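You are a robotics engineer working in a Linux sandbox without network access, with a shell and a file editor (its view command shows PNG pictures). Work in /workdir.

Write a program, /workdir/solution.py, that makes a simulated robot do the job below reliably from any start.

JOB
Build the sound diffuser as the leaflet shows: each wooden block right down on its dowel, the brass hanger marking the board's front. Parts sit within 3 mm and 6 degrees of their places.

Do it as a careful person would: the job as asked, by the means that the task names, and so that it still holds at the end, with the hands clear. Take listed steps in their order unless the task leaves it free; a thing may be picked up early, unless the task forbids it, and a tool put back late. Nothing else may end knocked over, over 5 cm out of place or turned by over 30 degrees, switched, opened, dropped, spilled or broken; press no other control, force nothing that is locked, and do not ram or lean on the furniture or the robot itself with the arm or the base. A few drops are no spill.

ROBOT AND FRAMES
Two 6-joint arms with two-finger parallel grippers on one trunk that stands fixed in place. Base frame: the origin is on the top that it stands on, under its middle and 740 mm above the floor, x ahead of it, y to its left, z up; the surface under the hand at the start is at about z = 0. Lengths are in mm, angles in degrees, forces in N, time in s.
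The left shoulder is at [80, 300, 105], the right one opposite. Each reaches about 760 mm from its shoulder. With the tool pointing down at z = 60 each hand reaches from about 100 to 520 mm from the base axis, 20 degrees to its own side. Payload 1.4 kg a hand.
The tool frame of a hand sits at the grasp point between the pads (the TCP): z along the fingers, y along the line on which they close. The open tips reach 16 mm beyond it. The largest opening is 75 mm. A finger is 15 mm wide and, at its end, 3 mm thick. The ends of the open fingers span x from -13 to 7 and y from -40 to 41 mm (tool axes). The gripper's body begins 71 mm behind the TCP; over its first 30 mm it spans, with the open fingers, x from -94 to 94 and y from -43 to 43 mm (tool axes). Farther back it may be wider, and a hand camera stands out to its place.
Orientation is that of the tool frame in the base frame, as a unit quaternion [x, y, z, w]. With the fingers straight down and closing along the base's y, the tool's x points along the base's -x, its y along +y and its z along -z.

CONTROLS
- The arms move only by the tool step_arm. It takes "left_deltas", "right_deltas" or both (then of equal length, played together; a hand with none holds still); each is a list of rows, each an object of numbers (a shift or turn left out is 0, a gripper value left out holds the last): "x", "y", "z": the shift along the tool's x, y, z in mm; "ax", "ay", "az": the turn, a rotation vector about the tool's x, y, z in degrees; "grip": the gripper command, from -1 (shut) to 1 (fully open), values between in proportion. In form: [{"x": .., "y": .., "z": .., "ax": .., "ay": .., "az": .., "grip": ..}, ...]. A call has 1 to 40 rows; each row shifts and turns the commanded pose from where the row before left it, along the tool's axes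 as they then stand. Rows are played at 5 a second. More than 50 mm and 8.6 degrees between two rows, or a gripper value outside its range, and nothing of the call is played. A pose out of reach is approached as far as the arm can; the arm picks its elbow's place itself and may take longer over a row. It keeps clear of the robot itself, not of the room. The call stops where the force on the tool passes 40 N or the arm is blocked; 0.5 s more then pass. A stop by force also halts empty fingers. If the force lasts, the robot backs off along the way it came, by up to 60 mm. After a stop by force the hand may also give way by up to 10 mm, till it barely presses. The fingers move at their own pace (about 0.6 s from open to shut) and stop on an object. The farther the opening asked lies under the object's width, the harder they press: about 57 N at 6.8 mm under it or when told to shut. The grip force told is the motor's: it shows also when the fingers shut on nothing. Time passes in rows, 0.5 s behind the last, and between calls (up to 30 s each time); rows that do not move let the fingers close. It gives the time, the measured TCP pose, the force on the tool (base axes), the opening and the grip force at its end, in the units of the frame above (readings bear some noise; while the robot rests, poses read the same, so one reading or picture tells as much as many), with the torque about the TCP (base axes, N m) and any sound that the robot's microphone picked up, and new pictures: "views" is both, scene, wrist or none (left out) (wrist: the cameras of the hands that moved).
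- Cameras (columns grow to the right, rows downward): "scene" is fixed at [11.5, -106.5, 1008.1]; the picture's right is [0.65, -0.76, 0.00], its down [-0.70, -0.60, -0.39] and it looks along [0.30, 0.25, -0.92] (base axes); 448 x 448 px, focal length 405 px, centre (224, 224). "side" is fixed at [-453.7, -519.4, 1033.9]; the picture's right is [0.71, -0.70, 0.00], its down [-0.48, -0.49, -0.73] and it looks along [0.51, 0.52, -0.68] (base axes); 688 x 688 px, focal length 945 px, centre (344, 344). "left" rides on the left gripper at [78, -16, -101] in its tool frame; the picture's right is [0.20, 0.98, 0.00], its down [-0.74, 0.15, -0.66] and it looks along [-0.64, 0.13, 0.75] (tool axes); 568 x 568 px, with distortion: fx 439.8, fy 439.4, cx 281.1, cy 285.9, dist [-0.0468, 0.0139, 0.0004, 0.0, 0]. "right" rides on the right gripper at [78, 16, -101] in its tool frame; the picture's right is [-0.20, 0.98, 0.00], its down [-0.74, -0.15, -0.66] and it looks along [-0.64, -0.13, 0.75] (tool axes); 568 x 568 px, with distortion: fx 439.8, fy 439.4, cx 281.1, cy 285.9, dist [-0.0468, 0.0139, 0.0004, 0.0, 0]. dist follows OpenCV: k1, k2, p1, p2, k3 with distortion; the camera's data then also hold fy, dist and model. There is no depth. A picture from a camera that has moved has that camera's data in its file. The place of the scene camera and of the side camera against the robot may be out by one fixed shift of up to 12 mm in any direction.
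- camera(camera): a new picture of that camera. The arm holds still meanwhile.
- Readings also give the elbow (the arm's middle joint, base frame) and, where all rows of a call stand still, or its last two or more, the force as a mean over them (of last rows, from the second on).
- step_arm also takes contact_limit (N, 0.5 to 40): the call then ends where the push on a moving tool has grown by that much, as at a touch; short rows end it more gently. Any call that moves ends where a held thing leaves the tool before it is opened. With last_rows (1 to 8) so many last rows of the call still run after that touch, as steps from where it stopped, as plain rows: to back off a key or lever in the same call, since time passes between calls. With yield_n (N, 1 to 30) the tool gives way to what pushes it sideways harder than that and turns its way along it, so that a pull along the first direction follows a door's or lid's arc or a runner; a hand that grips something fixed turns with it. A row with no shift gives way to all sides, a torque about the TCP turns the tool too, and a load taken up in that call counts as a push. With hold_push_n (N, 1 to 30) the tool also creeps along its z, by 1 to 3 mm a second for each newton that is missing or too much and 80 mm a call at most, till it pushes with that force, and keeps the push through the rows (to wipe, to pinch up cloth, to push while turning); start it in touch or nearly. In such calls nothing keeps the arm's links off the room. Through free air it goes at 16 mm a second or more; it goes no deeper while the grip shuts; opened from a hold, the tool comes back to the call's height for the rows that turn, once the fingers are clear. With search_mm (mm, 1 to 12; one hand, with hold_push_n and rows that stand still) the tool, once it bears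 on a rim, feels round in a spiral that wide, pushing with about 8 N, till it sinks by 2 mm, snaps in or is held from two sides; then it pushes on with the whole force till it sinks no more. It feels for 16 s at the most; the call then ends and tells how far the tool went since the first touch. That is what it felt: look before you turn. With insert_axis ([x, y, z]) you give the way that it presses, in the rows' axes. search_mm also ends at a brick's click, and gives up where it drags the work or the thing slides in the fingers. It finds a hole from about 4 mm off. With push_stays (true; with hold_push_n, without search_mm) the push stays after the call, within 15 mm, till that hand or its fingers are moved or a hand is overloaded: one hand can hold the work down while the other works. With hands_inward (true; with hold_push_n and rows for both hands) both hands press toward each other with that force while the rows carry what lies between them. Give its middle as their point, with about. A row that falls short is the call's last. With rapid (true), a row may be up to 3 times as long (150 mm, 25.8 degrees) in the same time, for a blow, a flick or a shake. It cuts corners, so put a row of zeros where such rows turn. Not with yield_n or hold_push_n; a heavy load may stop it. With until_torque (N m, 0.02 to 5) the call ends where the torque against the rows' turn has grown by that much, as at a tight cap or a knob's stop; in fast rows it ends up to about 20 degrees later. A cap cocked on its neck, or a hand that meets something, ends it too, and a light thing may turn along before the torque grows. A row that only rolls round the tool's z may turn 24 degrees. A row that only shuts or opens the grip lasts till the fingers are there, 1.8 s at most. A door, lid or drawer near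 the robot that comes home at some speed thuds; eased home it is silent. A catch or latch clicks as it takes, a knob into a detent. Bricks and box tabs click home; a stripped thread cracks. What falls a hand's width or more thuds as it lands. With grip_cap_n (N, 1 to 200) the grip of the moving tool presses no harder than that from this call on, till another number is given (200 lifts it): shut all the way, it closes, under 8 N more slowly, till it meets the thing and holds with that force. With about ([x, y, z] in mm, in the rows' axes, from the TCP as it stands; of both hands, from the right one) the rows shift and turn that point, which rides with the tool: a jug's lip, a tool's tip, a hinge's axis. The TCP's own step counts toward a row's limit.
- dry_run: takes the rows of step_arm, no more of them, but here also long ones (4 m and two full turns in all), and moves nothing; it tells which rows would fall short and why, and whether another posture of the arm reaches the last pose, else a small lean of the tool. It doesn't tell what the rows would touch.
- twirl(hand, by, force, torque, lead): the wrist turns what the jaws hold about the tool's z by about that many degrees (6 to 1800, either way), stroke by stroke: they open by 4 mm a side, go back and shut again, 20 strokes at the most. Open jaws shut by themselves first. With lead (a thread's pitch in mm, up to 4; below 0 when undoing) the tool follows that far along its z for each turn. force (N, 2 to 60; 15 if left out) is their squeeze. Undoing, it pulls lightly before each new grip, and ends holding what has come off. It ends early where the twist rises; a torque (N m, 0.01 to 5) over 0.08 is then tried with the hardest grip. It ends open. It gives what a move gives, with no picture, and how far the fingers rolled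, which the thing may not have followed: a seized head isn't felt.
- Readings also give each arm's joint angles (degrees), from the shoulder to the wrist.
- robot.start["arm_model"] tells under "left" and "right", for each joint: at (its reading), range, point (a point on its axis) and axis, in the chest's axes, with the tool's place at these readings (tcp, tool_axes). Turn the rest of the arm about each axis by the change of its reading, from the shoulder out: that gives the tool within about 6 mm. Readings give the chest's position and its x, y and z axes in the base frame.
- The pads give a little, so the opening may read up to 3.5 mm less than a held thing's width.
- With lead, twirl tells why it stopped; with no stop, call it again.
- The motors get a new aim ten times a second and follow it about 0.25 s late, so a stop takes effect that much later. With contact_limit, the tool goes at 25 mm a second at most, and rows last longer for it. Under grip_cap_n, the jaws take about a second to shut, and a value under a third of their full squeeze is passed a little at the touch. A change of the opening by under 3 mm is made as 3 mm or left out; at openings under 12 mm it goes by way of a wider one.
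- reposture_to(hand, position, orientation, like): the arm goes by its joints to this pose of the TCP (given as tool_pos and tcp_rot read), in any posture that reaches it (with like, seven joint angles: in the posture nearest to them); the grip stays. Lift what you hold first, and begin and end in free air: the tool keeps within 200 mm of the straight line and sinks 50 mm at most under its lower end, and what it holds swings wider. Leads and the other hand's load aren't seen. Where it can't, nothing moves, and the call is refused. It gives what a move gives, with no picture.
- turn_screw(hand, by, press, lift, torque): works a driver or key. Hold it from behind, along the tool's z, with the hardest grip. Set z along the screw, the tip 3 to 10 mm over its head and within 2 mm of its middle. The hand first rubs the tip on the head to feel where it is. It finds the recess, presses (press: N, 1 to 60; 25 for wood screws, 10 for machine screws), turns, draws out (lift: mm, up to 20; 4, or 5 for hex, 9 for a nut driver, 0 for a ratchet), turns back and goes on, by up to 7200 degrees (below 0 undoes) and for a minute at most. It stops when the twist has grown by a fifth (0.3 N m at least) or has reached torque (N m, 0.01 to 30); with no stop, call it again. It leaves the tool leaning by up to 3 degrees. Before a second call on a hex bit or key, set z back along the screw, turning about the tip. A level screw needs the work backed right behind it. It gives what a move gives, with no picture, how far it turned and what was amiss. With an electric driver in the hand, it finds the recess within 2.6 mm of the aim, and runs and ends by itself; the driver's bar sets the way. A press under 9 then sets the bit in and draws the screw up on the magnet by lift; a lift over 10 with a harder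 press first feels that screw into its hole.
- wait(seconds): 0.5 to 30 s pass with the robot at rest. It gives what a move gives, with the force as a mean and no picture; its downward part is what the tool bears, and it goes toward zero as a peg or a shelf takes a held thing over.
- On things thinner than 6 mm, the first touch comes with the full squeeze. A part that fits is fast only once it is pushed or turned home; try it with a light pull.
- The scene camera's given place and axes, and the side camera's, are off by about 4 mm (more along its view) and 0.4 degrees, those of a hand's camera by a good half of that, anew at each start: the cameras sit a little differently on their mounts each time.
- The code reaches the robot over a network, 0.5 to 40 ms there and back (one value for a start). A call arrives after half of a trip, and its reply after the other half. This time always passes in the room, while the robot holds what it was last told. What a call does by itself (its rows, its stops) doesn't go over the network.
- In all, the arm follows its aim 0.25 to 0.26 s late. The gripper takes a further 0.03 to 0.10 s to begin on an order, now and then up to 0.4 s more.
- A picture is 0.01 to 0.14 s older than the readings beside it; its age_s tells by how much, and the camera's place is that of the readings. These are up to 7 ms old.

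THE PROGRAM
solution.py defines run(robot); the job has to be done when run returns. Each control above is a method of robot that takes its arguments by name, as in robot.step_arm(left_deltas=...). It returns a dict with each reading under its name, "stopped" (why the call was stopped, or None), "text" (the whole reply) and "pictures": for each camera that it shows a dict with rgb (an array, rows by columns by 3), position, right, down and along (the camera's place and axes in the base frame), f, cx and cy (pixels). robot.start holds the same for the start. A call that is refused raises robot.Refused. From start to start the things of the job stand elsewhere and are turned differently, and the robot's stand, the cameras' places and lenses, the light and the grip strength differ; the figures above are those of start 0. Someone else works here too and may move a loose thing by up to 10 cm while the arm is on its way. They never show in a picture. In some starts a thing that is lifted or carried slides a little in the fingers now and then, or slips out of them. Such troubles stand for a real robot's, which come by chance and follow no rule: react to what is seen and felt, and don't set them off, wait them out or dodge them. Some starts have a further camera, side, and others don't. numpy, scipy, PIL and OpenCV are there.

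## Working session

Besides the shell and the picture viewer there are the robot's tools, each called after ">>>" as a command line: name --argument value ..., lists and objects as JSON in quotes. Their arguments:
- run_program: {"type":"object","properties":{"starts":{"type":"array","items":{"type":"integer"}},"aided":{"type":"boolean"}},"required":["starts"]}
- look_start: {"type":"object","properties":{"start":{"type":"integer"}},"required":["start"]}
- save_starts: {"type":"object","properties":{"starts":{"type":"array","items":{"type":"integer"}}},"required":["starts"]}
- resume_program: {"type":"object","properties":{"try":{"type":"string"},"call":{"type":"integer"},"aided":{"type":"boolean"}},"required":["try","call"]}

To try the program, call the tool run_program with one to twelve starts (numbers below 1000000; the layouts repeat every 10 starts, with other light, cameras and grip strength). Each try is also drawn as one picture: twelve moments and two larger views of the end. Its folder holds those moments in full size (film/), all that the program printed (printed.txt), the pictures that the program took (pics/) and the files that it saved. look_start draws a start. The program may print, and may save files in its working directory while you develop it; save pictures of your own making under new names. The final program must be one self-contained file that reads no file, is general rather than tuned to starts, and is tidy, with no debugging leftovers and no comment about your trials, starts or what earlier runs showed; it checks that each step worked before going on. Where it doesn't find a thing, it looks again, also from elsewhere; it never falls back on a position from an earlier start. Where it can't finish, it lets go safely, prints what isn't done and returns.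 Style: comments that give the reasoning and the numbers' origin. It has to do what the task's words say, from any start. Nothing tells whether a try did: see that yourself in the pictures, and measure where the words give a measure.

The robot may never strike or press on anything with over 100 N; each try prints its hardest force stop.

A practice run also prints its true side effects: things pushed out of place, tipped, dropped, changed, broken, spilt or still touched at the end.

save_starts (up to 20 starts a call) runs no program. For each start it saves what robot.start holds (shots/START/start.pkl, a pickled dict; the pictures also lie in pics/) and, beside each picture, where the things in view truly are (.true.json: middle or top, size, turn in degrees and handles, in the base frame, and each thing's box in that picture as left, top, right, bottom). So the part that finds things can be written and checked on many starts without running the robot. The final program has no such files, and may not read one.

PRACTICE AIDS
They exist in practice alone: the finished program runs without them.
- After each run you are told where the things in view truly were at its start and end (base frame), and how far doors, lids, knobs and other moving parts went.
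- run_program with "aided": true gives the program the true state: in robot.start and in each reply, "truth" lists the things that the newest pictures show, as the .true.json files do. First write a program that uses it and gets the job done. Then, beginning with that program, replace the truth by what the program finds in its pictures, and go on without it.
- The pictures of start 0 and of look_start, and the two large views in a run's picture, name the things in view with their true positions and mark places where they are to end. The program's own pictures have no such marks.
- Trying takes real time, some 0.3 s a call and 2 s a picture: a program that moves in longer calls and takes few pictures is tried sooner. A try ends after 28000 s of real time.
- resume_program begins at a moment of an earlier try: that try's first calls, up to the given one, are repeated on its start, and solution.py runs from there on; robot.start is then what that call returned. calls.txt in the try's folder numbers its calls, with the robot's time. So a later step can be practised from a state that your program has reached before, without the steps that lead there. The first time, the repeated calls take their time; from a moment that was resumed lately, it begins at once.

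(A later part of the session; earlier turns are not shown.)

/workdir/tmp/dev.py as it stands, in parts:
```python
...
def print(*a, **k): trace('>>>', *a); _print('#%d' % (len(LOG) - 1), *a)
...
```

>>> run_program --starts '[1000,1001,1002,1003,1004,1005,1006,1007,1008,1009,2013,2017]'

```text
start 1000: the program ran to its end; ended at 508 s after 446 calls; force stops 0; side effects: none; picture: runs/022_start1000/film.png
truly, at the start (base frame, mm): diffuser board middle [327.0, 102.0, 16.0], turned -92.0 degrees; white diffuser block middle [221.0, 234.0, 13.0], turned -77.0 degrees; white diffuser block middle [321.0, -105.0, 13.0], turned -80.0 degrees; white diffuser block middle [146.0, 224.0, 13.0], turned -73.0 degrees; red diffuser block middle [159.0, -12.0, 24.0], turned -94.0 degrees; white diffuser block middle [315.0, 224.0, 13.0], turned -93.0 degrees; red diffuser block middle [312.0, -30.0, 24.0], turned -108.0 degrees; blue diffuser block middle [299.0, 285.0, 34.0], turned -76.0 degrees; red diffuser block middle [181.0, -68.0, 24.0], turned -93.0 degrees; blue diffuser block middle [385.0, 221.0, 34.0], turned -90.0 degrees; black diffuser block middle [376.0, -47.0, 45.0], turned -111.0 degrees; blue diffuser block middle [412.0, 322.0, 34.0], turned -63.0 degrees; black diffuser block middle [387.0, -121.0, 45.0], turned -110.0 degrees; blue diffuser block middle [448.0, 246.0, 34.0], turned -81.0 degrees; black diffuser block middle [455.0, -70.0, 45.0], turned -78.0 degrees; orange knob middle [415.0, 410.0, 9.0], turned -180.0 degrees
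truly, at the end (base frame, mm): diffuser board middle [327.0, 102.0, 16.0], turned -92.0 degrees; white diffuser block middle [319.0, 84.0, 31.0], turned 178.0 degrees; white diffuser block middle [284.0, 122.0, 31.0], turned -1.0 degrees; white diffuser block middle [358.0, 156.0, 31.0], turned 178.0 degrees; red diffuser block middle [321.0, 157.0, 42.0], turned 88.0 degrees; white diffuser block middle [390.0, 45.0, 31.0], turned -92.0 degrees; red diffuser block middle [393.0, 118.0, 42.0], turned -92.0 degrees; blue diffuser block middle [391.0, 82.0, 52.0], turned -92.0 degrees; red diffuser block middle [281.0, 49.0, 42.0], turned -92.0 degrees; blue diffuser block middle [317.0, 48.0, 52.0], turned -93.0 degrees; black diffuser block middle [354.0, 47.0, 63.0], turned -93.0 degrees; blue diffuser block middle [282.0, 86.0, 52.0], turned 178.0 degrees; black diffuser block middle [394.0, 154.0, 63.0], turned 178.0 degrees; blue diffuser block middle [357.0, 119.0, 52.0], turned -93.0 degrees; black diffuser block middle [320.0, 120.0, 63.0], turned -3.0 degrees; white piano key middle [304.0, 422.0, 8.0], turned -89.0 degrees
Looking again: the white block is not where it was
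Done: every block is on its dowel.

start 1001: the program ran to its end; ended at 457 s after 407 calls; force stops 0; side effects: none; picture: runs/022_start1001/film.png
truly, at the start (base frame, mm): diffuser board middle [368.0, 74.0, 16.0], turned -96.0 degrees; white diffuser block middle [222.0, 121.0, 13.0], turned -65.0 degrees; white diffuser block middle [138.0, 47.0, 13.0], turned -126.0 degrees; white diffuser block middle [184.0, 249.0, 13.0], turned -100.0 degrees; red diffuser block middle [167.0, -32.0, 24.0], turned -110.0 degrees; white diffuser block middle [275.0, 210.0, 13.0], turned -65.0 degrees; red diffuser block middle [332.0, -57.0, 24.0], turned -94.0 degrees; blue diffuser block middle [320.0, 290.0, 34.0], turned -78.0 degrees; red diffuser block middle [262.0, -119.0, 24.0], turned -64.0 degrees; blue diffuser block middle [378.0, 226.0, 34.0], turned -106.0 degrees; black diffuser block middle [400.0, -63.0, 45.0], turned -95.0 degrees; blue diffuser block middle [447.0, 287.0, 34.0], turned -112.0 degrees; black diffuser block middle [385.0, -124.0, 45.0], turned -79.0 degrees; blue diffuser block middle [455.0, 221.0, 34.0], turned -92.0 degrees; black diffuser block middle [456.0, -105.0, 45.0], turned -91.0 degrees; orange knob middle [415.0, 410.0, 9.0], turned -180.0 degrees
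truly, at the end (base frame, mm): diffuser board middle [368.0, 74.0, 16.0], turned -96.0 degrees; white diffuser block middle [403.0, 125.0, 31.0], turned -96.0 degrees; white diffuser block middle [359.0, 57.0, 31.0], turned -97.0 degrees; white diffuser block middle [427.0, 13.0, 31.0], turned -97.0 degrees; red diffuser block middle [367.0, 129.0, 42.0], turned -6.0 degrees; white diffuser block middle [327.0, 97.0, 31.0], turned -6.0 degrees; red diffuser block middle [435.0, 85.0, 42.0], turned -96.0 degrees; blue diffuser block middle [355.0, 21.0, 52.0], turned -96.0 degrees; red diffuser block middle [319.0, 25.0, 42.0], turned -7.0 degrees; blue diffuser block middle [431.0, 49.0, 52.0], turned -96.0 degrees; black diffuser block middle [439.0, 121.0, 63.0], turned -96.0 degrees; blue diffuser block middle [323.0, 61.0, 52.0], turned 174.0 degrees; black diffuser block middle [363.0, 93.0, 63.0], turned -6.0 degrees; blue diffuser block middle [399.0, 89.0, 52.0], turned -96.0 degrees; black diffuser block middle [391.0, 17.0, 63.0], turned 173.0 degrees; white piano key middle [307.0, 371.0, 8.0], turned -91.0 degrees
Done: every block is on its dowel.

start 1002: the program ran to its end; ended at 484 s after 416 calls; force stops 0; side effects: none; picture: runs/022_start1002/film.png
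truly, at the start (base frame, mm): diffuser board middle [376.0, 98.0, 16.0], turned -95.0 degrees; white diffuser block middle [260.0, 233.0, 13.0], turned -91.0 degrees; white diffuser block middle [160.0, 62.0, 13.0], turned -158.0 degrees; white diffuser block middle [178.0, 196.0, 13.0], turned -52.0 degrees; red diffuser block middle [153.0, -9.0, 24.0], turned -90.0 degrees; white diffuser block middle [315.0, 221.0, 13.0], turned -87.0 degrees; red diffuser block middle [320.0, -36.0, 24.0], turned -104.0 degrees; blue diffuser block middle [331.0, 274.0, 34.0], turned -99.0 degrees; red diffuser block middle [297.0, -120.0, 24.0], turned -67.0 degrees; blue diffuser block middle [396.0, 236.0, 34.0], turned -97.0 degrees; black diffuser block middle [375.0, -66.0, 45.0], turned -87.0 degrees; blue diffuser block middle [441.0, 320.0, 34.0], turned -124.0 degrees; black diffuser block middle [385.0, -163.0, 45.0], turned -113.0 degrees; blue diffuser block middle [460.0, 238.0, 34.0], turned -87.0 degrees; black diffuser block middle [437.0, -102.0, 45.0], turned -104.0 degrees; orange knob middle [415.0, 410.0, 9.0], turned -180.0 degrees
truly, at the end (base frame, mm): diffuser board middle [376.0, 98.0, 16.0], turned -95.0 degrees; white diffuser block middle [334.0, 119.0, 31.0], turned -95.0 degrees; white diffuser block middle [368.0, 80.0, 31.0], turned -94.0 degrees; white diffuser block middle [410.0, 150.0, 31.0], turned -5.0 degrees; red diffuser block middle [329.0, 47.0, 42.0], turned 85.0 degrees; white diffuser block middle [437.0, 38.0, 31.0], turned 86.0 degrees; red diffuser block middle [443.0, 111.0, 42.0], turned -95.0 degrees; blue diffuser block middle [407.0, 113.0, 52.0], turned 175.0 degrees; red diffuser block middle [374.0, 153.0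, 42.0], turned -4.0 degrees; blue diffuser block middle [365.0, 44.0, 52.0], turned -95.0 degrees; black diffuser block middle [401.0, 41.0, 63.0], turned -5.0 degrees; blue diffuser block middle [332.0, 83.0, 52.0], turned 85.0 degrees; black diffuser block middle [371.0, 116.0, 63.0], turned -95.0 degrees; blue diffuser block middle [440.0, 75.0, 52.0], turned -95.0 degrees; black diffuser block middle [446.0, 147.0, 63.0], turned -94.0 degrees; white piano key middle [304.0, 422.0, 8.0], turned -89.0 degrees
Done: every block is on its dowel.

start 1003: the program ran to its end; ended at 463 s after 405 calls; force stops 0; side effects: none; picture: runs/022_start1003/film.png
truly, at the start (base frame, mm): diffuser board middle [311.0, 87.0, 16.0], turned -93.0 degrees; white diffuser block middle [207.0, 224.0, 13.0], turned -88.0 degrees; white diffuser block middle [160.0, -4.0, 13.0], turned -110.0 degrees; white diffuser block middle [114.0, 155.0, 13.0], turned -128.0 degrees; red diffuser block middle [161.0, -72.0, 24.0], turned -74.0 degrees; white diffuser block middle [265.0, 232.0, 13.0], turned -79.0 degrees; red diffuser block middle [303.0, -53.0, 24.0], turned -97.0 degrees; blue diffuser block middle [328.0, 313.0, 34.0], turned -98.0 degrees; red diffuser block middle [311.0, -162.0, 24.0], turned -99.0 degrees; blue diffuser block middle [388.0, 211.0, 34.0], turned -99.0 degrees; black diffuser block middle [380.0, -37.0, 45.0], turned -97.0 degrees; blue diffuser block middle [428.0, 306.0, 34.0], turned -67.0 degrees; black diffuser block middle [384.0, -151.0, 45.0], turned -86.0 degrees; blue diffuser block middle [443.0, 211.0, 34.0], turned -86.0 degrees; black diffuser block middle [458.0, 20.0, 45.0], turned -100.0 degrees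; orange knob middle [415.0, 410.0, 9.0], turned -180.0 degrees
truly, at the end (base frame, mm): diffuser board middle [311.0, 87.0, 16.0], turned -93.0 degrees; white diffuser block middle [268.0, 107.0, 31.0], turned -3.0 degrees; white diffuser block middle [373.0, 28.0, 31.0], turned -93.0 degrees; white diffuser block middle [302.0, 69.0, 31.0], turned -94.0 degrees; red diffuser block middle [265.0, 35.0, 42.0], turned -3.0 degrees; white diffuser block middle [343.0, 140.0, 31.0], turned -94.0 degrees; red diffuser block middle [377.0, 101.0, 42.0], turned -93.0 degrees; blue diffuser block middle [341.0, 103.0, 52.0], turned 177.0 degrees; red diffuser block middle [307.0, 142.0, 42.0], turned -3.0 degrees; blue diffuser block middle [301.0, 33.0, 52.0], turned -93.0 degrees; black diffuser block middle [337.0, 31.0, 63.0], turned -93.0 degrees; blue diffuser block middle [266.0, 71.0, 52.0], turned 176.0 degrees; black diffuser block middle [305.0, 106.0, 63.0], turned -3.0 degrees; blue diffuser block middle [375.0, 65.0, 52.0], turned -94.0 degrees; black diffuser block middle [379.0, 137.0, 63.0], turned -94.0 degrees; white piano key middle [307.0, 371.0, 8.0], turned -91.0 degrees
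Done: every block is on its dowel.

start 1004: the program ran to its end; ended at 441 s after 389 calls; force stops 0; side effects: none; picture: runs/022_start1004/film.png
truly, at the start (base frame, mm): diffuser board middle [349.0, 94.0, 16.0], turned -89.0 degrees; white diffuser block middle [227.0, 212.0, 13.0], turned -83.0 degrees; white diffuser block middle [215.0, -39.0, 13.0], turned -90.0 degrees; white diffuser block middle [237.0, 306.0, 13.0], turned -77.0 degrees; red diffuser block middle [150.0, -73.0, 24.0], turned -95.0 degrees; white diffuser block middle [283.0, 222.0, 13.0], turned -81.0 degrees; red diffuser block middle [311.0, -51.0, 24.0], turned -85.0 degrees; blue diffuser block middle [314.0, 297.0, 34.0], turned -86.0 degrees; red diffuser block middle [272.0, -125.0, 24.0], turned -99.0 degrees; blue diffuser block middle [404.0, 227.0, 34.0], turned -90.0 degrees; black diffuser block middle [383.0, -54.0, 45.0], turned -70.0 degrees; blue diffuser block middle [418.0, 289.0, 34.0], turned -69.0 degrees; black diffuser block middle [395.0, -138.0, 45.0], turned -64.0 degrees; blue diffuser block middle [459.0, 231.0, 34.0], turned -89.0 degrees; black diffuser block middle [453.0, -31.0, 45.0], turned -125.0 degrees; orange knob middle [415.0, 410.0, 9.0], turned -180.0 degrees
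truly, at the end (base frame, mm): diffuser board middle [349.0, 94.0, 16.0], turned -89.0 degrees; white diffuser block middle [305.0, 111.0, 31.0], turned -90.0 degrees; white diffuser block middle [377.0, 149.0, 31.0], turned -89.0 degrees; white diffuser block middle [342.0, 76.0, 31.0], turned 179.0 degrees; red diffuser block middle [306.0, 39.0, 42.0], turned 91.0 degrees; white diffuser block middle [415.0, 40.0, 31.0], turned -90.0 degrees; red diffuser block middle [414.0, 113.0, 42.0], turned -89.0 degrees; blue diffuser block middle [378.0, 113.0, 52.0], turned -89.0 degrees; red diffuser block middle [341.0, 149.0, 42.0], turned 1.0 degrees; blue diffuser block middle [342.0, 40.0, 52.0], turned -89.0 degrees; black diffuser block middle [379.0, 40.0, 63.0], turned 1.0 degrees; blue diffuser block middle [305.0, 76.0, 52.0], turned -87.0 degrees; black diffuser block middle [342.0, 112.0, 63.0], turned 0.0 degrees; blue diffuser block middle [414.0, 77.0, 52.0], turned -90.0 degrees; black diffuser block middle [413.0, 149.0, 63.0], turned -90.0 degrees; white piano key middle [304.0, 422.0, 8.0], turned -89.0 degrees
Done: every block is on its dowel.

start 1005: the program ran to its end; ended at 497 s after 443 calls; force stops 0; side effects: none; picture: runs/022_start1005/film.png
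truly, at the start (base frame, mm): diffuser board middle [363.0, 38.0, 16.0], turned -90.0 degrees; white diffuser block middle [203.0, 132.0, 13.0], turned -123.0 degrees; white diffuser block middle [241.0, -108.0, 13.0], turned -94.0 degrees; white diffuser block middle [197.0, 225.0, 13.0], turned -64.0 degrees; red diffuser block middle [134.0, -48.0, 24.0], turned -57.0 degrees; white diffuser block middle [303.0, 178.0, 13.0], turned -91.0 degrees; red diffuser block middle [221.0, 8.0, 24.0], turned 31.0 degrees; blue diffuser block middle [300.0, 234.0, 34.0], turned -82.0 degrees; red diffuser block middle [320.0, -103.0, 24.0], turned -66.0 degrees; blue diffuser block middle [373.0, 170.0, 34.0], turned -88.0 degrees; black diffuser block middle [384.0, -98.0, 45.0], turned -78.0 degrees; blue diffuser block middle [408.0, 264.0, 34.0], turned -121.0 degrees; black diffuser block middle [381.0, -208.0, 45.0], turned -71.0 degrees; blue diffuser block middle [462.0, 204.0, 34.0], turned -87.0 degrees; black diffuser block middle [452.0, -138.0, 45.0], turned -84.0 degrees; orange knob middle [415.0, 360.0, 9.0], turned -180.0 degrees
truly, at the end (base frame, mm): diffuser board middle [363.0, 38.0, 16.0], turned -90.0 degrees; white diffuser block middle [319.0, 56.0, 31.0], turned -89.0 degrees; white diffuser block middle [356.0, 20.0, 31.0], turned -90.0 degrees; white diffuser block middle [392.0, 92.0, 31.0], turned 180.0 degrees; red diffuser block middle [320.0, -17.0, 42.0], turned 90.0 degrees; white diffuser block middle [428.0, -16.0, 31.0], turned -90.0 degrees; red diffuser block middle [356.0, 93.0, 42.0], turned 1.0 degrees; blue diffuser block middle [392.0, 56.0, 52.0], turned -90.0 degrees; red diffuser block middle [428.0, 56.0, 42.0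], turned -90.0 degrees; blue diffuser block middle [428.0, 20.0, 52.0], turned -90.0 degrees; black diffuser block middle [428.0, 92.0, 63.0], turned 0.0 degrees; blue diffuser block middle [356.0, -17.0, 52.0], turned -180.0 degrees; black diffuser block middle [392.0, -16.0, 63.0], turned -90.0 degrees; blue diffuser block middle [320.0, 20.0, 52.0], turned -180.0 degrees; black diffuser block middle [356.0, 56.0, 63.0], turned -90.0 degrees; white piano key middle [309.0, 423.0, 8.0], turned -90.0 degrees
Done: every block is on its dowel.

start 1006: the program ran to its end; ended at 509 s after 423 calls; force stops 0; side effects: none; picture: runs/022_start1006/film.png
truly, at the start (base frame, mm): diffuser board middle [288.0, 48.0, 16.0], turned -86.0 degrees; white diffuser block middle [140.0, 154.0, 13.0], turned -79.0 degrees; white diffuser block middle [129.0, -23.0, 13.0], turned -113.0 degrees; white diffuser block middle [192.0, 237.0, 13.0], turned -92.0 degrees; red diffuser block middle [96.0, -83.0, 24.0], turned -83.0 degrees; white diffuser block middle [207.0, 180.0, 13.0], turned -114.0 degrees; red diffuser block middle [252.0, -105.0, 24.0], turned -67.0 degrees; blue diffuser block middle [279.0, 250.0, 34.0], turned -71.0 degrees; red diffuser block middle [344.0, -160.0, 24.0], turned -93.0 degrees; blue diffuser block middle [329.0, 187.0, 34.0], turned -93.0 degrees; black diffuser block middle [343.0, -100.0, 45.0], turned -33.0 degrees; blue diffuser block middle [344.0, 271.0, 34.0], turned -105.0 degrees; black diffuser block middle [406.0, -168.0, 45.0], turned -79.0 degrees; blue diffuser block middle [426.0, 86.0, 34.0], turned -80.0 degrees; black diffuser block middle [412.0, -80.0, 45.0], turned -73.0 degrees;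 orange knob middle [365.0, 360.0, 9.0], turned -180.0 degrees
truly, at the end (base frame, mm): diffuser board middle [288.0, 48.0, 16.0], turned -86.0 degrees; white diffuser block middle [314.0, 104.0, 31.0], turned 4.0 degrees; white diffuser block middle [282.0, 30.0, 31.0], turned -86.0 degrees; white diffuser block middle [356.0, -2.0, 31.0], turned 94.0 degrees; red diffuser block middle [248.0, -9.0, 42.0], turned -86.0 degrees; white diffuser block middle [243.0, 63.0, 31.0], turned 3.0 degrees; red diffuser block middle [352.0, 70.0, 42.0], turned 4.0 degrees; blue diffuser block middle [246.0, 27.0, 52.0], turned -177.0 degrees; red diffuser block middle [277.0, 102.0, 42.0], turned -176.0 degrees; blue diffuser block middle [284.0, -7.0, 52.0], turned -177.0 degrees; black diffuser block middle [320.0, -4.0, 63.0], turned -87.0 degrees; blue diffuser block middle [316.0, 68.0, 52.0], turned -176.0 degrees; black diffuser block middle [350.0, 106.0, 63.0], turned -87.0 degrees; blue diffuser block middle [354.0, 34.0, 52.0], turned -176.0 degrees; black diffuser block middle [280.0, 66.0, 63.0], turned -86.0 degrees; white piano key middle [259.0, 423.0, 8.0], turned -90.0 degrees
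Looking again: something has been moved
Done: every block is on its dowel.

start 1007: the program ran to its end; ended at 479 s after 416 calls; force stops 0; side effects: none; picture: runs/022_start1007/film.png
truly, at the start (base frame, mm): diffuser board middle [379.0, 83.0, 16.0], turned -96.0 degrees; white diffuser block middle [210.0, 231.0, 13.0], turned -107.0 degrees; white diffuser block middle [312.0, -107.0, 13.0], turned -92.0 degrees; white diffuser block middle [157.0, 164.0, 13.0], turned -63.0 degrees; red diffuser block middle [126.0, -37.0, 24.0], turned -54.0 degrees; white diffuser block middle [234.0, 96.0, 13.0], turned -96.0 degrees; red diffuser block middle [311.0, -41.0, 24.0], turned -90.0 degrees; blue diffuser block middle [310.0, 313.0, 34.0], turned -85.0 degrees; red diffuser block middle [329.0, -166.0, 24.0], turned -127.0 degrees; blue diffuser block middle [369.0, 222.0, 34.0], turned -81.0 degrees; black diffuser block middle [383.0, -54.0, 45.0], turned -91.0 degrees; blue diffuser block middle [411.0, 306.0, 34.0], turned -88.0 degrees; black diffuser block middle [423.0, -145.0, 45.0], turned -74.0 degrees; blue diffuser block middle [479.0, 250.0, 34.0], turned -77.0 degrees; black diffuser block middle [466.0, -59.0, 45.0], turned -103.0 degrees; orange knob middle [415.0, 410.0, 9.0], turned -180.0 degrees
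truly, at the end (base frame, mm): diffuser board middle [379.0, 83.0, 16.0], turned -96.0 degrees; white diffuser block middle [370.0, 65.0, 31.0], turned -96.0 degrees; white diffuser block middle [439.0, 22.0, 31.0], turned -96.0 degrees; white diffuser block middle [413.0, 134.0, 31.0], turned 173.0 degrees; red diffuser block middle [330.0, 32.0, 42.0], turned -6.0 degrees; white diffuser block middle [337.0, 105.0, 31.0], turned -96.0 degrees; red diffuser block middle [446.0, 94.0, 42.0], turned -97.0 degrees; blue diffuser block middle [410.0, 98.0, 52.0], turned -96.0 degrees; red diffuser block middle [377.0, 138.0, 42.0], turned -96.0 degrees; blue diffuser block middle [366.0, 29.0, 52.0], turned -96.0 degrees; black diffuser block middle [403.0, 26.0, 63.0], turned -6.0 degrees; blue diffuser block middle [334.0, 69.0, 52.0], turned 174.0 degrees; black diffuser block middle [374.0, 101.0, 63.0], turned -6.0 degrees; blue diffuser block middle [442.0, 58.0, 52.0], turned -95.0 degrees; black diffuser block middle [450.0, 131.0, 63.0], turned -96.0 degrees; white piano key middle [304.0, 422.0, 8.0], turned -89.0 degrees
Looking again: the white block is not where it was
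Done: every block is on its dowel.

start 1008: the program ran to its end; ended at 718 s after 565 calls; force stops 0; side effects: none; picture: runs/022_start1008/film.png
truly, at the start (base frame, mm): diffuser board middle [296.0, 41.0, 16.0], turned -86.0 degrees; white diffuser block middle [200.0, 180.0, 13.0], turned -103.0 degrees; white diffuser block middle [249.0, -120.0, 13.0], turned -81.0 degrees; white diffuser block middle [265.0, 188.0, 13.0], turned -80.0 degrees; red diffuser block middle [126.0, -76.0, 24.0], turned -113.0 degrees; white diffuser block middle [371.0, 176.0, 13.0], turned 109.0 degrees; red diffuser block middle [319.0, -105.0, 24.0], turned -20.0 degrees; blue diffuser block middle [323.0, 236.0, 34.0], turned -104.0 degrees; red diffuser block middle [367.0, -184.0, 24.0], turned -58.0 degrees; blue diffuser block middle [464.0, 97.0, 34.0], turned -95.0 degrees; black diffuser block middle [389.0, -105.0, 45.0], turned -106.0 degrees; blue diffuser block middle [414.0, 247.0, 34.0], turned -97.0 degrees; black diffuser block middle [449.0, -163.0, 45.0], turned -115.0 degrees; blue diffuser block middle [438.0, 171.0, 34.0], turned 111.0 degrees; black diffuser block middle [488.0, -37.0, 45.0], turned -108.0 degrees; orange knob middle [415.0, 360.0, 9.0], turned -180.0 degrees
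truly, at the end (base frame, mm): diffuser board middle [296.0, 41.0, 16.0], turned -86.0 degrees; white diffuser block middle [291.0, 22.0, 31.0], turned -86.0 degrees; white diffuser block middle [252.0, 56.0, 31.0], turned -175.0 degrees; white diffuser block middle [321.0, 97.0, 31.0], turned -176.0 degrees; red diffuser block middle [257.0, -17.0, 42.0], turned 4.0 degrees; white diffuser block middle [366.0, -8.0, 31.0], turned 94.0 degrees; red diffuser block middle [360.0, 64.0, 42.0], turned 94.0 degrees; blue diffuser block middle [254.0, 19.0, 52.0], turned 94.0 degrees; red diffuser block middle [285.0, 95.0, 42.0], turned -86.0 degrees; blue diffuser block middle [294.0, -14.0, 52.0], turned -176.0 degrees; black diffuser block middle [288.0, 59.0, 63.0], turned -175.0 degrees; blue diffuser block middle [324.0, 61.0, 52.0], turned -85.0 degrees; black diffuser block middle [329.0, -11.0, 63.0], turned -176.0 degrees; blue diffuser block middle [363.0, 28.0, 52.0], turned 94.0 degrees; black diffuser block middle [357.0, 99.0, 63.0], turned 94.0 degrees; white piano key middle [304.0, 372.0, 8.0], turned -89.0 degrees
Looking again: the block slipped out of the fingers
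Done: every block is on its dowel.

start 1009: the program ran to its end; ended at 583 s after 427 calls; force stops 0; side effects: none; picture: runs/022_start1009/film.png
truly, at the start (base frame, mm): diffuser board middle [366.0, 84.0, 16.0], turned -87.0 degrees; white diffuser block middle [248.0, 236.0, 13.0], turned -96.0 degrees; white diffuser block middle [210.0, -14.0, 13.0], turned -72.0 degrees; white diffuser block middle [118.0, 167.0, 13.0], turned -52.0 degrees; red diffuser block middle [128.0, -52.0, 24.0], turned -75.0 degrees; white diffuser block middle [214.0, 164.0, 13.0], turned -99.0 degrees; red diffuser block middle [181.0, 89.0, 24.0], turned -60.0 degrees; blue diffuser block middle [328.0, 288.0, 34.0], turned -84.0 degrees; red diffuser block middle [305.0, -150.0, 24.0], turned -86.0 degrees; blue diffuser block middle [391.0, 225.0, 34.0], turned -100.0 degrees; black diffuser block middle [390.0, -48.0, 45.0], turned -96.0 degrees; blue diffuser block middle [420.0, 332.0, 34.0], turned -117.0 degrees; black diffuser block middle [493.0, -116.0, 45.0], turned -105.0 degrees; blue diffuser block middle [449.0, 272.0, 34.0], turned -79.0 degrees; black diffuser block middle [371.0, -103.0, 45.0], turned -82.0 degrees; orange knob middle [415.0, 410.0, 9.0], turned -180.0 degrees
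truly, at the end (base frame, mm): diffuser board middle [366.0, 84.0, 16.0], turned -87.0 degrees; white diffuser block middle [392.0, 140.0, 31.0], turned 93.0 degrees; white diffuser block middle [322.0, 100.0, 31.0], turned 3.0 degrees; white diffuser block middle [434.0, 33.0, 31.0], turned -87.0 degrees; red diffuser block middle [325.0, 28.0, 42.0], turned -87.0 degrees; white diffuser block middle [360.0, 66.0, 31.0], turned -175.0 degrees; red diffuser block middle [431.0, 105.0, 42.0], turned -87.0 degrees; blue diffuser block middle [395.0, 104.0, 52.0], turned -87.0 degrees; red diffuser block middle [356.0, 139.0, 42.0], turned -87.0 degrees; blue diffuser block middle [362.0, 30.0, 52.0], turned -177.0 degrees; black diffuser block middle [358.0, 102.0, 63.0], turned -87.0 degrees; blue diffuser block middle [324.0, 64.0, 52.0], turned 93.0 degrees; black diffuser block middle [398.0, 32.0, 63.0], turned -177.0 degrees; blue diffuser block middle [432.0, 70.0, 52.0], turned -87.0 degrees; black diffuser block middle [429.0, 142.0, 63.0], turned 3.0 degrees; white piano key middle [304.0, 422.0, 8.0], turned -89.0 degrees
Looking again: the white block is not where it was
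Looking again: the block slipped out of the fingers
Done: every block is on its dowel.

start 2013: the program ran to its end; ended at 852 s after 539 calls; force stops 0; side effects: none; picture: runs/022_start2013/film.png
truly, at the start (base frame, mm): diffuser board middle [311.0, 87.0, 16.0], turned -93.0 degrees; white diffuser block middle [207.0, 224.0, 13.0], turned -88.0 degrees; white diffuser block middle [160.0, -4.0, 13.0], turned -110.0 degrees; white diffuser block middle [114.0, 155.0, 13.0], turned -128.0 degrees; red diffuser block middle [161.0, -72.0, 24.0], turned -74.0 degrees; white diffuser block middle [265.0, 232.0, 13.0], turned -79.0 degrees; red diffuser block middle [303.0, -53.0, 24.0], turned -97.0 degrees; blue diffuser block middle [328.0, 313.0, 34.0], turned -98.0 degrees; red diffuser block middle [311.0, -162.0, 24.0], turned -99.0 degrees; blue diffuser block middle [388.0, 211.0, 34.0], turned -99.0 degrees; black diffuser block middle [380.0, -37.0, 45.0], turned -97.0 degrees; blue diffuser block middle [428.0, 306.0, 34.0], turned -67.0 degrees; black diffuser block middle [384.0, -151.0, 45.0], turned -86.0 degrees; blue diffuser block middle [443.0, 211.0, 34.0], turned -86.0 degrees; black diffuser block middle [458.0, 20.0, 45.0], turned -100.0 degrees; orange knob middle [415.0, 410.0, 9.0], turned -180.0 degrees
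truly, at the end (base frame, mm): diffuser board middle [311.0, 87.0, 16.0], turned -93.0 degrees; white diffuser block middle [372.0, 29.0, 31.0], turned 86.0 degrees; white diffuser block middle [302.0, 69.0, 31.0], turned 87.0 degrees; white diffuser block middle [269.0, 108.0, 31.0], turned 176.0 degrees; red diffuser block middle [264.0, 35.0, 42.0], turned -93.0 degrees; white diffuser block middle [343.0, 139.0, 31.0], turned 177.0 degrees; red diffuser block middle [377.0, 101.0, 42.0], turned -93.0 degrees; blue diffuser block middle [341.0, 103.0, 52.0], turned 176.0 degrees; red diffuser block middle [307.0, 142.0, 42.0], turned -4.0 degrees; blue diffuser block middle [301.0, 33.0, 52.0], turned -93.0 degrees; black diffuser block middle [336.0, 31.0, 63.0], turned -93.0 degrees; blue diffuser block middle [267.0, 71.0, 52.0], turned 176.0 degrees; black diffuser block middle [305.0, 105.0, 63.0], turned -4.0 degrees; blue diffuser block middle [375.0, 65.0, 52.0], turned -93.0 degrees; black diffuser block middle [379.0, 137.0, 63.0], turned -93.0 degrees; white piano key middle [304.0, 422.0, 8.0], turned -89.0 degrees
Looking again: the white block is not where it was
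Looking again: the white block is not where it was
Done: every block is on its dowel.

start 2017: the program ran to its end; ended at 566 s after 474 calls; force stops 0; side effects: none; picture: runs/022_start2017/film.png
truly, at the start (base frame, mm): diffuser board middle [379.0, 83.0, 16.0], turned -96.0 degrees; white diffuser block middle [210.0, 231.0, 13.0], turned -107.0 degrees; white diffuser block middle [312.0, -107.0, 13.0], turned -92.0 degrees; white diffuser block middle [157.0, 164.0, 13.0], turned -63.0 degrees; red diffuser block middle [126.0, -37.0, 24.0], turned -54.0 degrees; white diffuser block middle [234.0, 96.0, 13.0], turned -96.0 degrees; red diffuser block middle [311.0, -41.0, 24.0], turned -90.0 degrees; blue diffuser block middle [310.0, 313.0, 34.0], turned -85.0 degrees; red diffuser block middle [329.0, -166.0, 24.0], turned -127.0 degrees; blue diffuser block middle [369.0, 222.0, 34.0], turned -81.0 degrees; black diffuser block middle [383.0, -54.0, 45.0], turned -91.0 degrees; blue diffuser block middle [411.0, 306.0, 34.0], turned -88.0 degrees; black diffuser block middle [423.0, -145.0, 45.0], turned -74.0 degrees; blue diffuser block middle [479.0, 250.0, 34.0], turned -77.0 degrees; black diffuser block middle [466.0, -59.0, 45.0], turned -103.0 degrees; orange knob middle [415.0, 410.0, 9.0], turned -180.0 degrees
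truly, at the end (base frame, mm): diffuser board middle [379.0, 83.0, 16.0], turned -96.0 degrees; white diffuser block middle [338.0, 105.0, 31.0], turned -6.0 degrees; white diffuser block middle [439.0, 22.0, 31.0], turned 174.0 degrees; white diffuser block middle [414.0, 134.0, 31.0], turned -5.0 degrees; red diffuser block middle [330.0, 33.0, 42.0], turned -6.0 degrees; white diffuser block middle [370.0, 65.0, 31.0], turned -98.0 degrees; red diffuser block middle [377.0, 138.0, 42.0], turned -96.0 degrees; blue diffuser block middle [334.0, 69.0, 52.0], turned 174.0 degrees; red diffuser block middle [446.0, 94.0, 42.0], turned -96.0 degrees; blue diffuser block middle [442.0, 58.0, 52.0], turned 84.0 degrees; black diffuser block middle [450.0, 131.0, 63.0], turned -95.0 degrees; blue diffuser block middle [410.0, 98.0, 52.0], turned -96.0 degrees; black diffuser block middle [403.0, 26.0, 63.0], turned -96.0 degrees; blue diffuser block middle [366.0, 30.0, 52.0], turned -96.0 degrees; black diffuser block middle [374.0, 102.0, 63.0], turned -96.0 degrees; white piano key middle [304.0, 422.0, 8.0], turned -89.0 degrees
Looking again: something has been moved
Looking again: the block slipped out of the fingers
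Done: every block is on its dowel.
```

```bash
cd /workdir && cat > tmp/check022.py <<'EOF'
import numpy as np
# true end states copied from the run's reply: board (x, y, yaw); blocks (colour, x, y, z, yaw)
D={
1000:((327,102,-92),"W319,84,31,178 W284,122,31,-1 W358,156,31,178 R321,157,42,88 W390,45,31,-92 R393,118,42,-92 B391,82,52,-92 R281,49,42,-92 B317,48,52,-93 K354,47,63,-93 B282,86,52,178 K394,154,63,178 B357,119,52,-93 K320,120,63,-3"),
1001:((368,74,-96),"W403,125,31,-96 W359,57,31,-97 W427,13,31,-97 R367,129,42,-6 W327,97,31,-6 R435,85,42,-96 B355,21,52,-96 R319,25,42,-7 B431,49,52,-96 K439,121,63,-96 B323,61,52,174 K363,93,63,-6 B399,89,52,-96 K391,17,63,173"),
1002:((376,98,-95),"W334,119,31,-95 W368,80,31,-94 W410,150,31,-5 R329,47,42,85 W437,38,31,86 R443,111,42,-95 B407,113,52,175 R374,153,42,-4 B365,44,52,-95 K401,41,63,-5 B332,83,52,85 K371,116,63,-95 B440,75,52,-95 K446,147,63,-94"),
1003:((311,87,-93),"W268,107,31,-3 W373,28,31,-93 W302,69,31,-94 R265,35,42,-3 W343,140,31,-94 R377,101,42,-93 B341,103,52,177 R307,142,42,-3 B301,33,52,-93 K337,31,63,-93 B266,71,52,176 K305,106,63,-3 B375,65,52,-94 K379,137,63,-94"),
1004:((349,94,-89),"W305,111,31,-90 W377,149,31,-89 W342,76,31,179 R306,39,42,91 W415,40,31,-90 R414,113,42,-89 B378,113,52,-89 R341,149,42,1 B342,40,52,-89 K379,40,63,1 B305,76,52,-87 K342,112,63,0 B414,77,52,-90 K413,149,63,-90"),
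1005:((363,38,-90),"W319,56,31,-89 W356,20,31,-90 W392,92,31,180 R320,-17,42,90 W428,-16,31,-90 R356,93,42,1 B392,56,52,-90 R428,56,42,-90 B428,20,52,-90 K428,92,63,0 B356,-17,52,-180 K392,-16,63,-90 B320,20,52,-180 K356,56,63,-90"),
1006:((288,48,-86),"W314,104,31,4 W282,30,31,-86 W356,-2,31,94 R248,-9,42,-86 W243,63,31,3 R352,70,42,4 B246,27,52,-177 R277,102,42,-176 B284,-7,52,-177 K320,-4,63,-87 B316,68,52,-176 K350,106,63,-87 B354,34,52,-176 K280,66,63,-86"),
1007:((379,83,-96),"W370,65,31,-96 W439,22,31,-96 W413,134,31,173 R330,32,42,-6 W337,105,31,-96 R446,94,42,-97 B410,98,52,-96 R377,138,42,-96 B366,29,52,-96 K403,26,63,-6 B334,69,52,174 K374,101,63,-6 B442,58,52,-95 K450,131,63,-96"),
1008:((296,41,-86),"W291,22,31,-86 W252,56,31,-175 W321,97,31,-176 R257,-17,42,4 W366,-8,31,94 R360,64,42,94 B254,19,52,94 R285,95,42,-86 B294,-14,52,-176 K288,59,63,-175 B324,61,52,-85 K329,-11,63,-176 B363,28,52,94 K357,99,63,94"),
1009:((366,84,-87),"W392,140,31,93 W322,100,31,3 W434,33,31,-87 R325,28,42,-87 W360,66,31,-175 R431,105,42,-87 B395,104,52,-87 R356,139,42,-87 B362,30,52,-177 K358,102,63,-87 B324,64,52,93 K398,32,63,-177 B432,70,52,-87 K429,142,63,3"),
2013:((311,87,-93),"W372,29,31,86 W302,69,31,87 W269,108,31,176 R264,35,42,-93 W343,139,31,177 R377,101,42,-93 B341,103,52,176 R307,142,42,-4 B301,33,52,-93 K336,31,63,-93 B267,71,52,176 K305,105,63,-4 B375,65,52,-93 K379,137,63,-93"),
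2017:((379,83,-96),"W338,105,31,-6 W439,22,31,174 W414,134,31,-5 R330,33,42,-6 W370,65,31,-98 R377,138,42,-96 B334,69,52,174 R446,94,42,-96 B442,58,52,84 K450,131,63,-95 B410,98,52,-96 K403,26,63,-96 B366,30,52,-96 K374,102,63,-96"),
}
PLAN=['KRBW','WB.K','RKWB','.WBR']; Z=dict(W=31.2,R=41.7,B=52.2,K=62.7)
for s,((bx,by,yaw),txt) in D.items():
    a=np.radians(yaw+90);R=np.array([[np.cos(a),-np.sin(a)],[np.sin(a),np.cos(a)]]);c=np.array([bx,by])+R@[11,0]
    cells=set();worst=wa=0;ok=True
    for t in txt.split():
        x,y,z,w=map(float,t[1:].split(','));p=R.T@(np.array([x,y])-c)
        r,k=int(round(1.5-p[0]/36.2)),int(round(1.5-p[1]/36.2))
        ok&=PLAN[r][k]==t[0];cells.add((r,k))
        worst=max(worst,np.linalg.norm([*(p-36.2*np.array([1.5-r,1.5-k])),z-Z[t[0]]]));wa=max(wa,abs((w-yaw+45)%90-45))
    print(s,'plan ok' if ok and len(cells)==14 else 'WRONG','worst %.1f mm %.0f deg'%(worst,wa))
EOF
python3 tmp/check022.py; md5sum solution.py
```

```text
1000 plan ok worst 1.3 mm 1 deg
1001 plan ok worst 0.6 mm 1 deg
1002 plan ok worst 1.1 mm 1 deg
1003 plan ok worst 1.4 mm 1 deg
1004 plan ok worst 1.3 mm 2 deg
1005 plan ok worst 0.8 mm 1 deg
1006 plan ok worst 1.0 mm 1 deg
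1007 plan ok worst 1.6 mm 1 deg
1008 plan ok worst 1.4 mm 1 deg
1009 plan ok worst 1.2 mm 2 deg
2013 plan ok worst 1.4 mm 1 deg
2017 plan ok worst 1.0 mm 2 deg
a2f9c3242606469789546e7f45982e38  solution.py
```

View /workdir/runs/022_start1008/film.png

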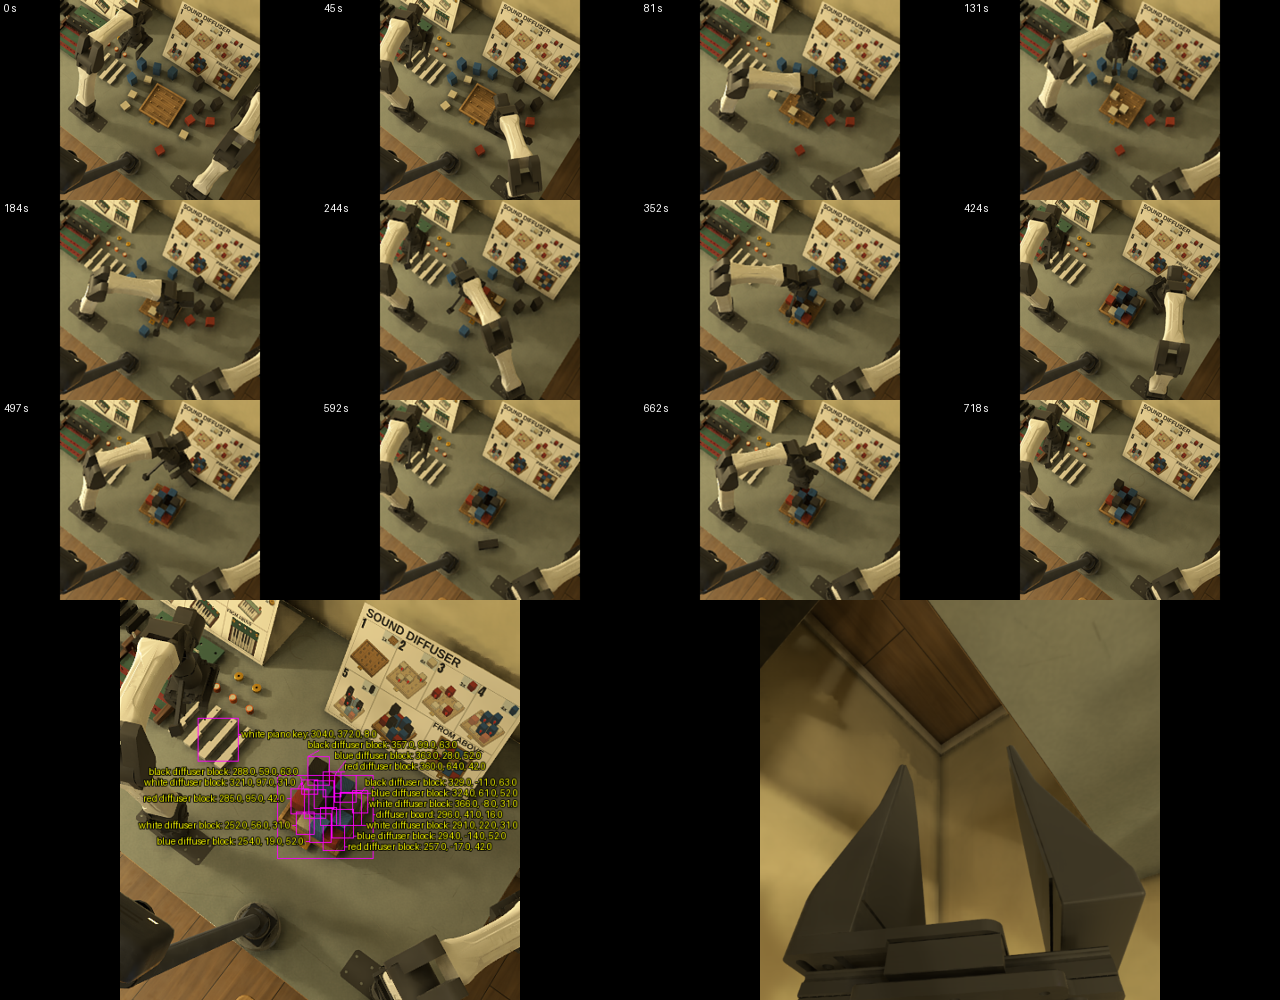

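View /workdir/runs/022_start2013/film.png

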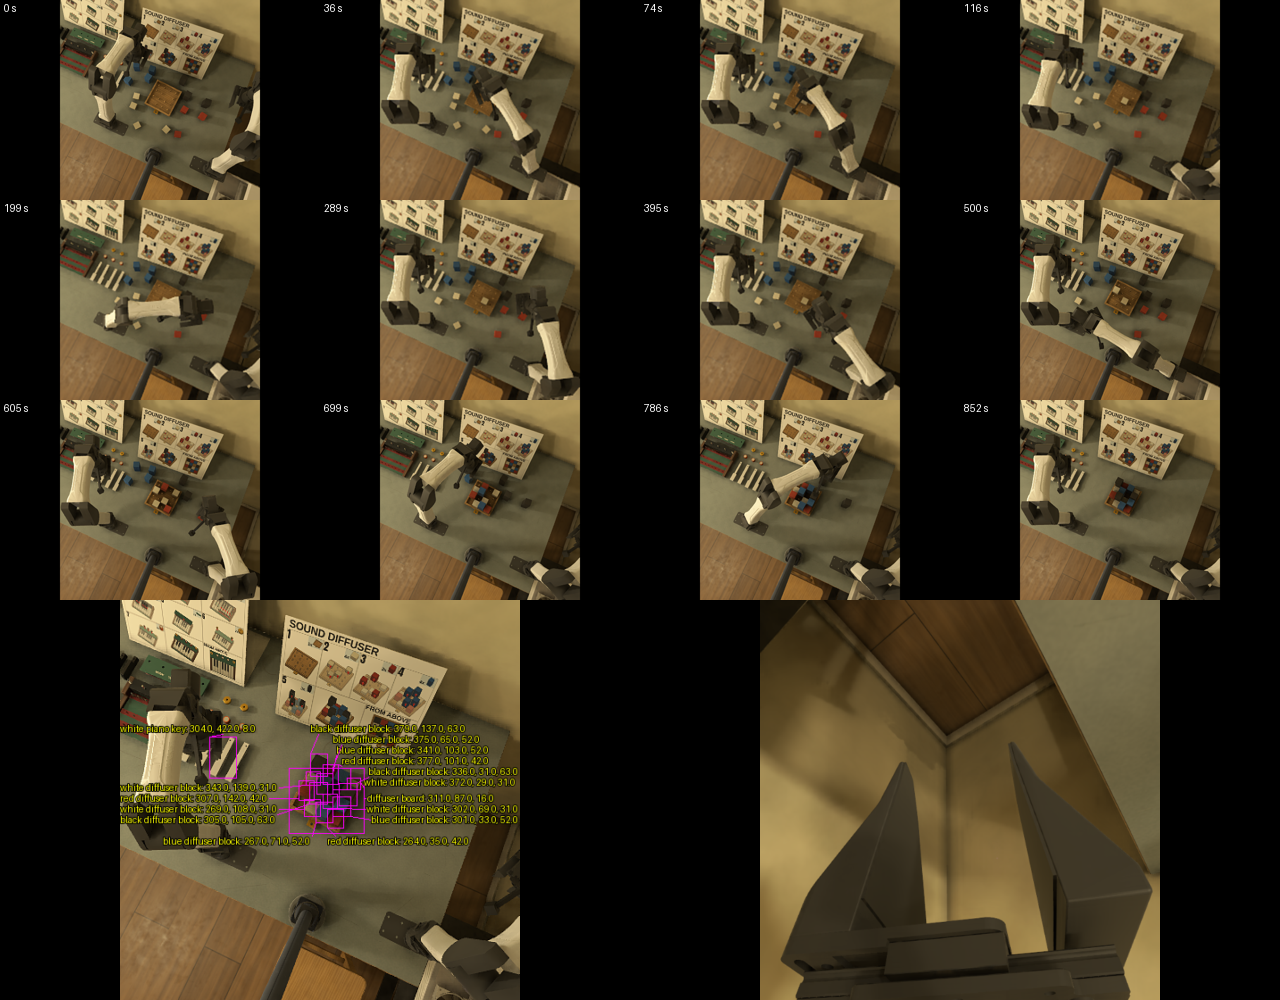

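```bash
cd /workdir && cat runs/022_start2013/printed.txt; head -c 1500 runs/022_start2013/calls.txt; echo; grep -n "camera" runs/022_start2013/calls.txt | head -70 | cut -c1-90; ls runs/022_start2013/pics | grep png | head -80 | tr '\n' ' '
```

```text
Looking again: the white block is not where it was
Looking again: the white block is not where it was
Done: every block is on its dowel.
1 0.2 s dry_run
2 2.2 s step_arm
3 2.2 s dry_run
4 4.1 s step_arm
5 4.2 s camera
6 9.5 s dry_run
7 12.8 s step_arm
8 12.8 s camera
9 15.4 s dry_run
10 18.0 s step_arm
11 18.0 s camera
12 18.4 s dry_run
13 22.6 s step_arm
14 22.6 s camera
15 23.0 s dry_run
16 28.1 s step_arm
17 28.2 s dry_run
18 32.1 s step_arm
19 32.1 s camera
20 35.8 s dry_run
21 38.3 s step_arm
22 38.3 s camera
23 39.0 s dry_run
24 43.1 s step_arm
25 43.1 s camera
26 45.5 s dry_run
27 45.6 s dry_run
28 45.7 s dry_run
29 49.4 s step_arm
30 49.4 s camera
31 51.2 s camera
32 52.6 s step_arm
33 54.0 s step_arm
34 55.5 s step_arm
35 55.6 s dry_run
36 64.2 s step_arm
37 64.2 s camera
38 67.5 s step_arm
39 68.2 s step_arm
40 69.3 s step_arm
41 70.2 s step_arm
42 71.6 s step_arm
43 72.5 s step_arm
44 72.5 s camera
45 74.2 s dry_run
46 74.3 s dry_run
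47 74.4 s dry_run
48 79.1 s step_arm
49 79.2 s dry_run
50 84.7 s step_arm
51 84.8 s camera
52 86.1 s dry_run
53 86.2 s dry_run
54 91.7 s step_arm
55 91.7 s camera
56 98.1 s dry_run
57 98.2 s dry_run
58 99.5 s step_arm
59 99.5 s camera
60 105.9 s dry_run
61 105.9 s dry_run
62 107.2 s step_arm
63 107.3 s camera
64 115.6 s dry_run
65 115.6 s dry_run
66 117.2 s step_arm
67 117.2 s dry_run
68 119.3 s step_arm
69 119.3 s camera
70 123.9 s dry_run
71 123.9 s dry_run
72 125.5 s step_arm
73 125.5 s camera
74 134.1 s dry_run
75 134.1 s dry_run
76 137.2 s step_arm
77 137.3 s camera
78 160.4 s dry_run
79 160.5 s dry_run
80 166.0 s step_arm
81 166.1 s dry_run
82 168.4 s step_arm
83 
5:5 4.2 s camera
8:8 12.8 s camera
11:11 18.0 s camera
14:14 22.6 s camera
19:19 32.1 s camera
22:22 38.3 s camera
25:25 43.1 s camera
30:30 49.4 s camera
31:31 51.2 s camera
37:37 64.2 s camera
44:44 72.5 s camera
51:51 84.8 s camera
55:55 91.7 s camera
59:59 99.5 s camera
63:63 107.3 s camera
69:69 119.3 s camera
73:73 125.5 s camera
77:77 137.3 s camera
83:83 168.4 s camera
87:87 177.9 s camera
93:93 188.7 s camera
99:99 199.5 s camera
105:105 217.3 s camera
111:111 231.2 s camera
115:115 237.8 s camera
119:119 253.6 s camera
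123:123 274.2 s camera
127:127 283.4 s camera
131:131 289.4 s camera
137:137 308.6 s camera
141:141 337.6 s camera
145:145 347.4 s camera
151:151 376.0 s camera
155:155 382.9 s camera
159:159 390.1 s camera
165:165 402.5 s camera
169:169 409.7 s camera
173:173 421.9 s camera
177:177 430.1 s camera
181:181 436.8 s camera
187:187 453.0 s camera
194:194 468.6 s camera
195:195 468.9 s camera
201:201 479.4 s camera
208:208 486.1 s camera
217:217 499.8 s camera
218:218 500.1 s camera
225:225 508.6 s camera
235:235 518.0 s camera
242:242 527.5 s camera
243:243 527.8 s camera
250:250 541.7 s camera
256:256 547.4 s camera
261:261 558.5 s camera
262:262 558.8 s camera
269:269 567.0 s camera
279:279 576.4 s camera
284:284 580.9 s camera
285:285 581.2 s camera
291:291 588.4 s camera
301:301 597.9 s camera
308:308 605.2 s camera
309:309 605.5 s camera
315:315 615.6 s camera
326:326 625.6 s camera
333:333 637.8 s camera
334:334 638.1 s camera
340:340 648.9 s camera
345:345 652.9 s camera
352:352 659.8 s camera
000_left.png 000_right.png 000_scene.png 000_side.png 005_scene.png 009_left.png 013_left.png 017_left.png 023_right.png 027_right.png 031_right.png 037_right.png 038_scene.png 045_right.png 053_right.png 062_left.png 067_scene.png 072_left.png 077_left.png 084_right.png 089_right.png 094_right.png 101_left.png 106_left.png 113_right.png 120_left.png 127_right.png 134_left.png 138_left.png 143_left.png 148_scene.png 152_right.png 157_right.png 164_left.png 169_left.png 173_left.png 180_right.png 184_right.png 188_right.png 195_left.png 199_left.png 204_left.png 208_left.png 212_left.png 219_right.png 227_left.png 228_scene.png 234_left.png 241_left.png 251_right.png 252_scene.png 259_right.png 269_right.png 277_left.png 278_scene.png 285_left.png 291_left.png 297_left.png 298_scene.png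 305_left.png 315_left.png 320_left.png 321_scene.png 327_left.png 337_left.png 344_right.png 345_scene.png 351_right.png 362_right.png 370_left.png 371_scene.png 377_left.png 382_left.png 389_left.png 394_left.png 395_scene.png 401_left.png 406_left.png 414_left.png 419_left.png 
```

```bash
cd /workdir && rm -f tmp/a.png && python3 -c "
import cv2,numpy as np
d='runs/022_start2013/pics/'
fs=['038_scene','062_left','067_scene','072_left','077_left','084_right','089_right','094_right','143_left','148_scene','212_left','219_right']
ims=[]
for f in fs:
    i=cv2.imread(d+f+'.png')
    if 'scene' in f: i=i[90:370,80:360]
    i=cv2.resize(i,(400,400),interpolation=cv2.INTER_CUBIC); cv2.putText(i,f,(5,20),0,.6,(0,255,255),2); ims.append(i)
cv2.imwrite('tmp/a.png',np.vstack([np.hstack(ims[k:k+4]) for k in (0,4,8)]))
"
```

```text
(no output)
```

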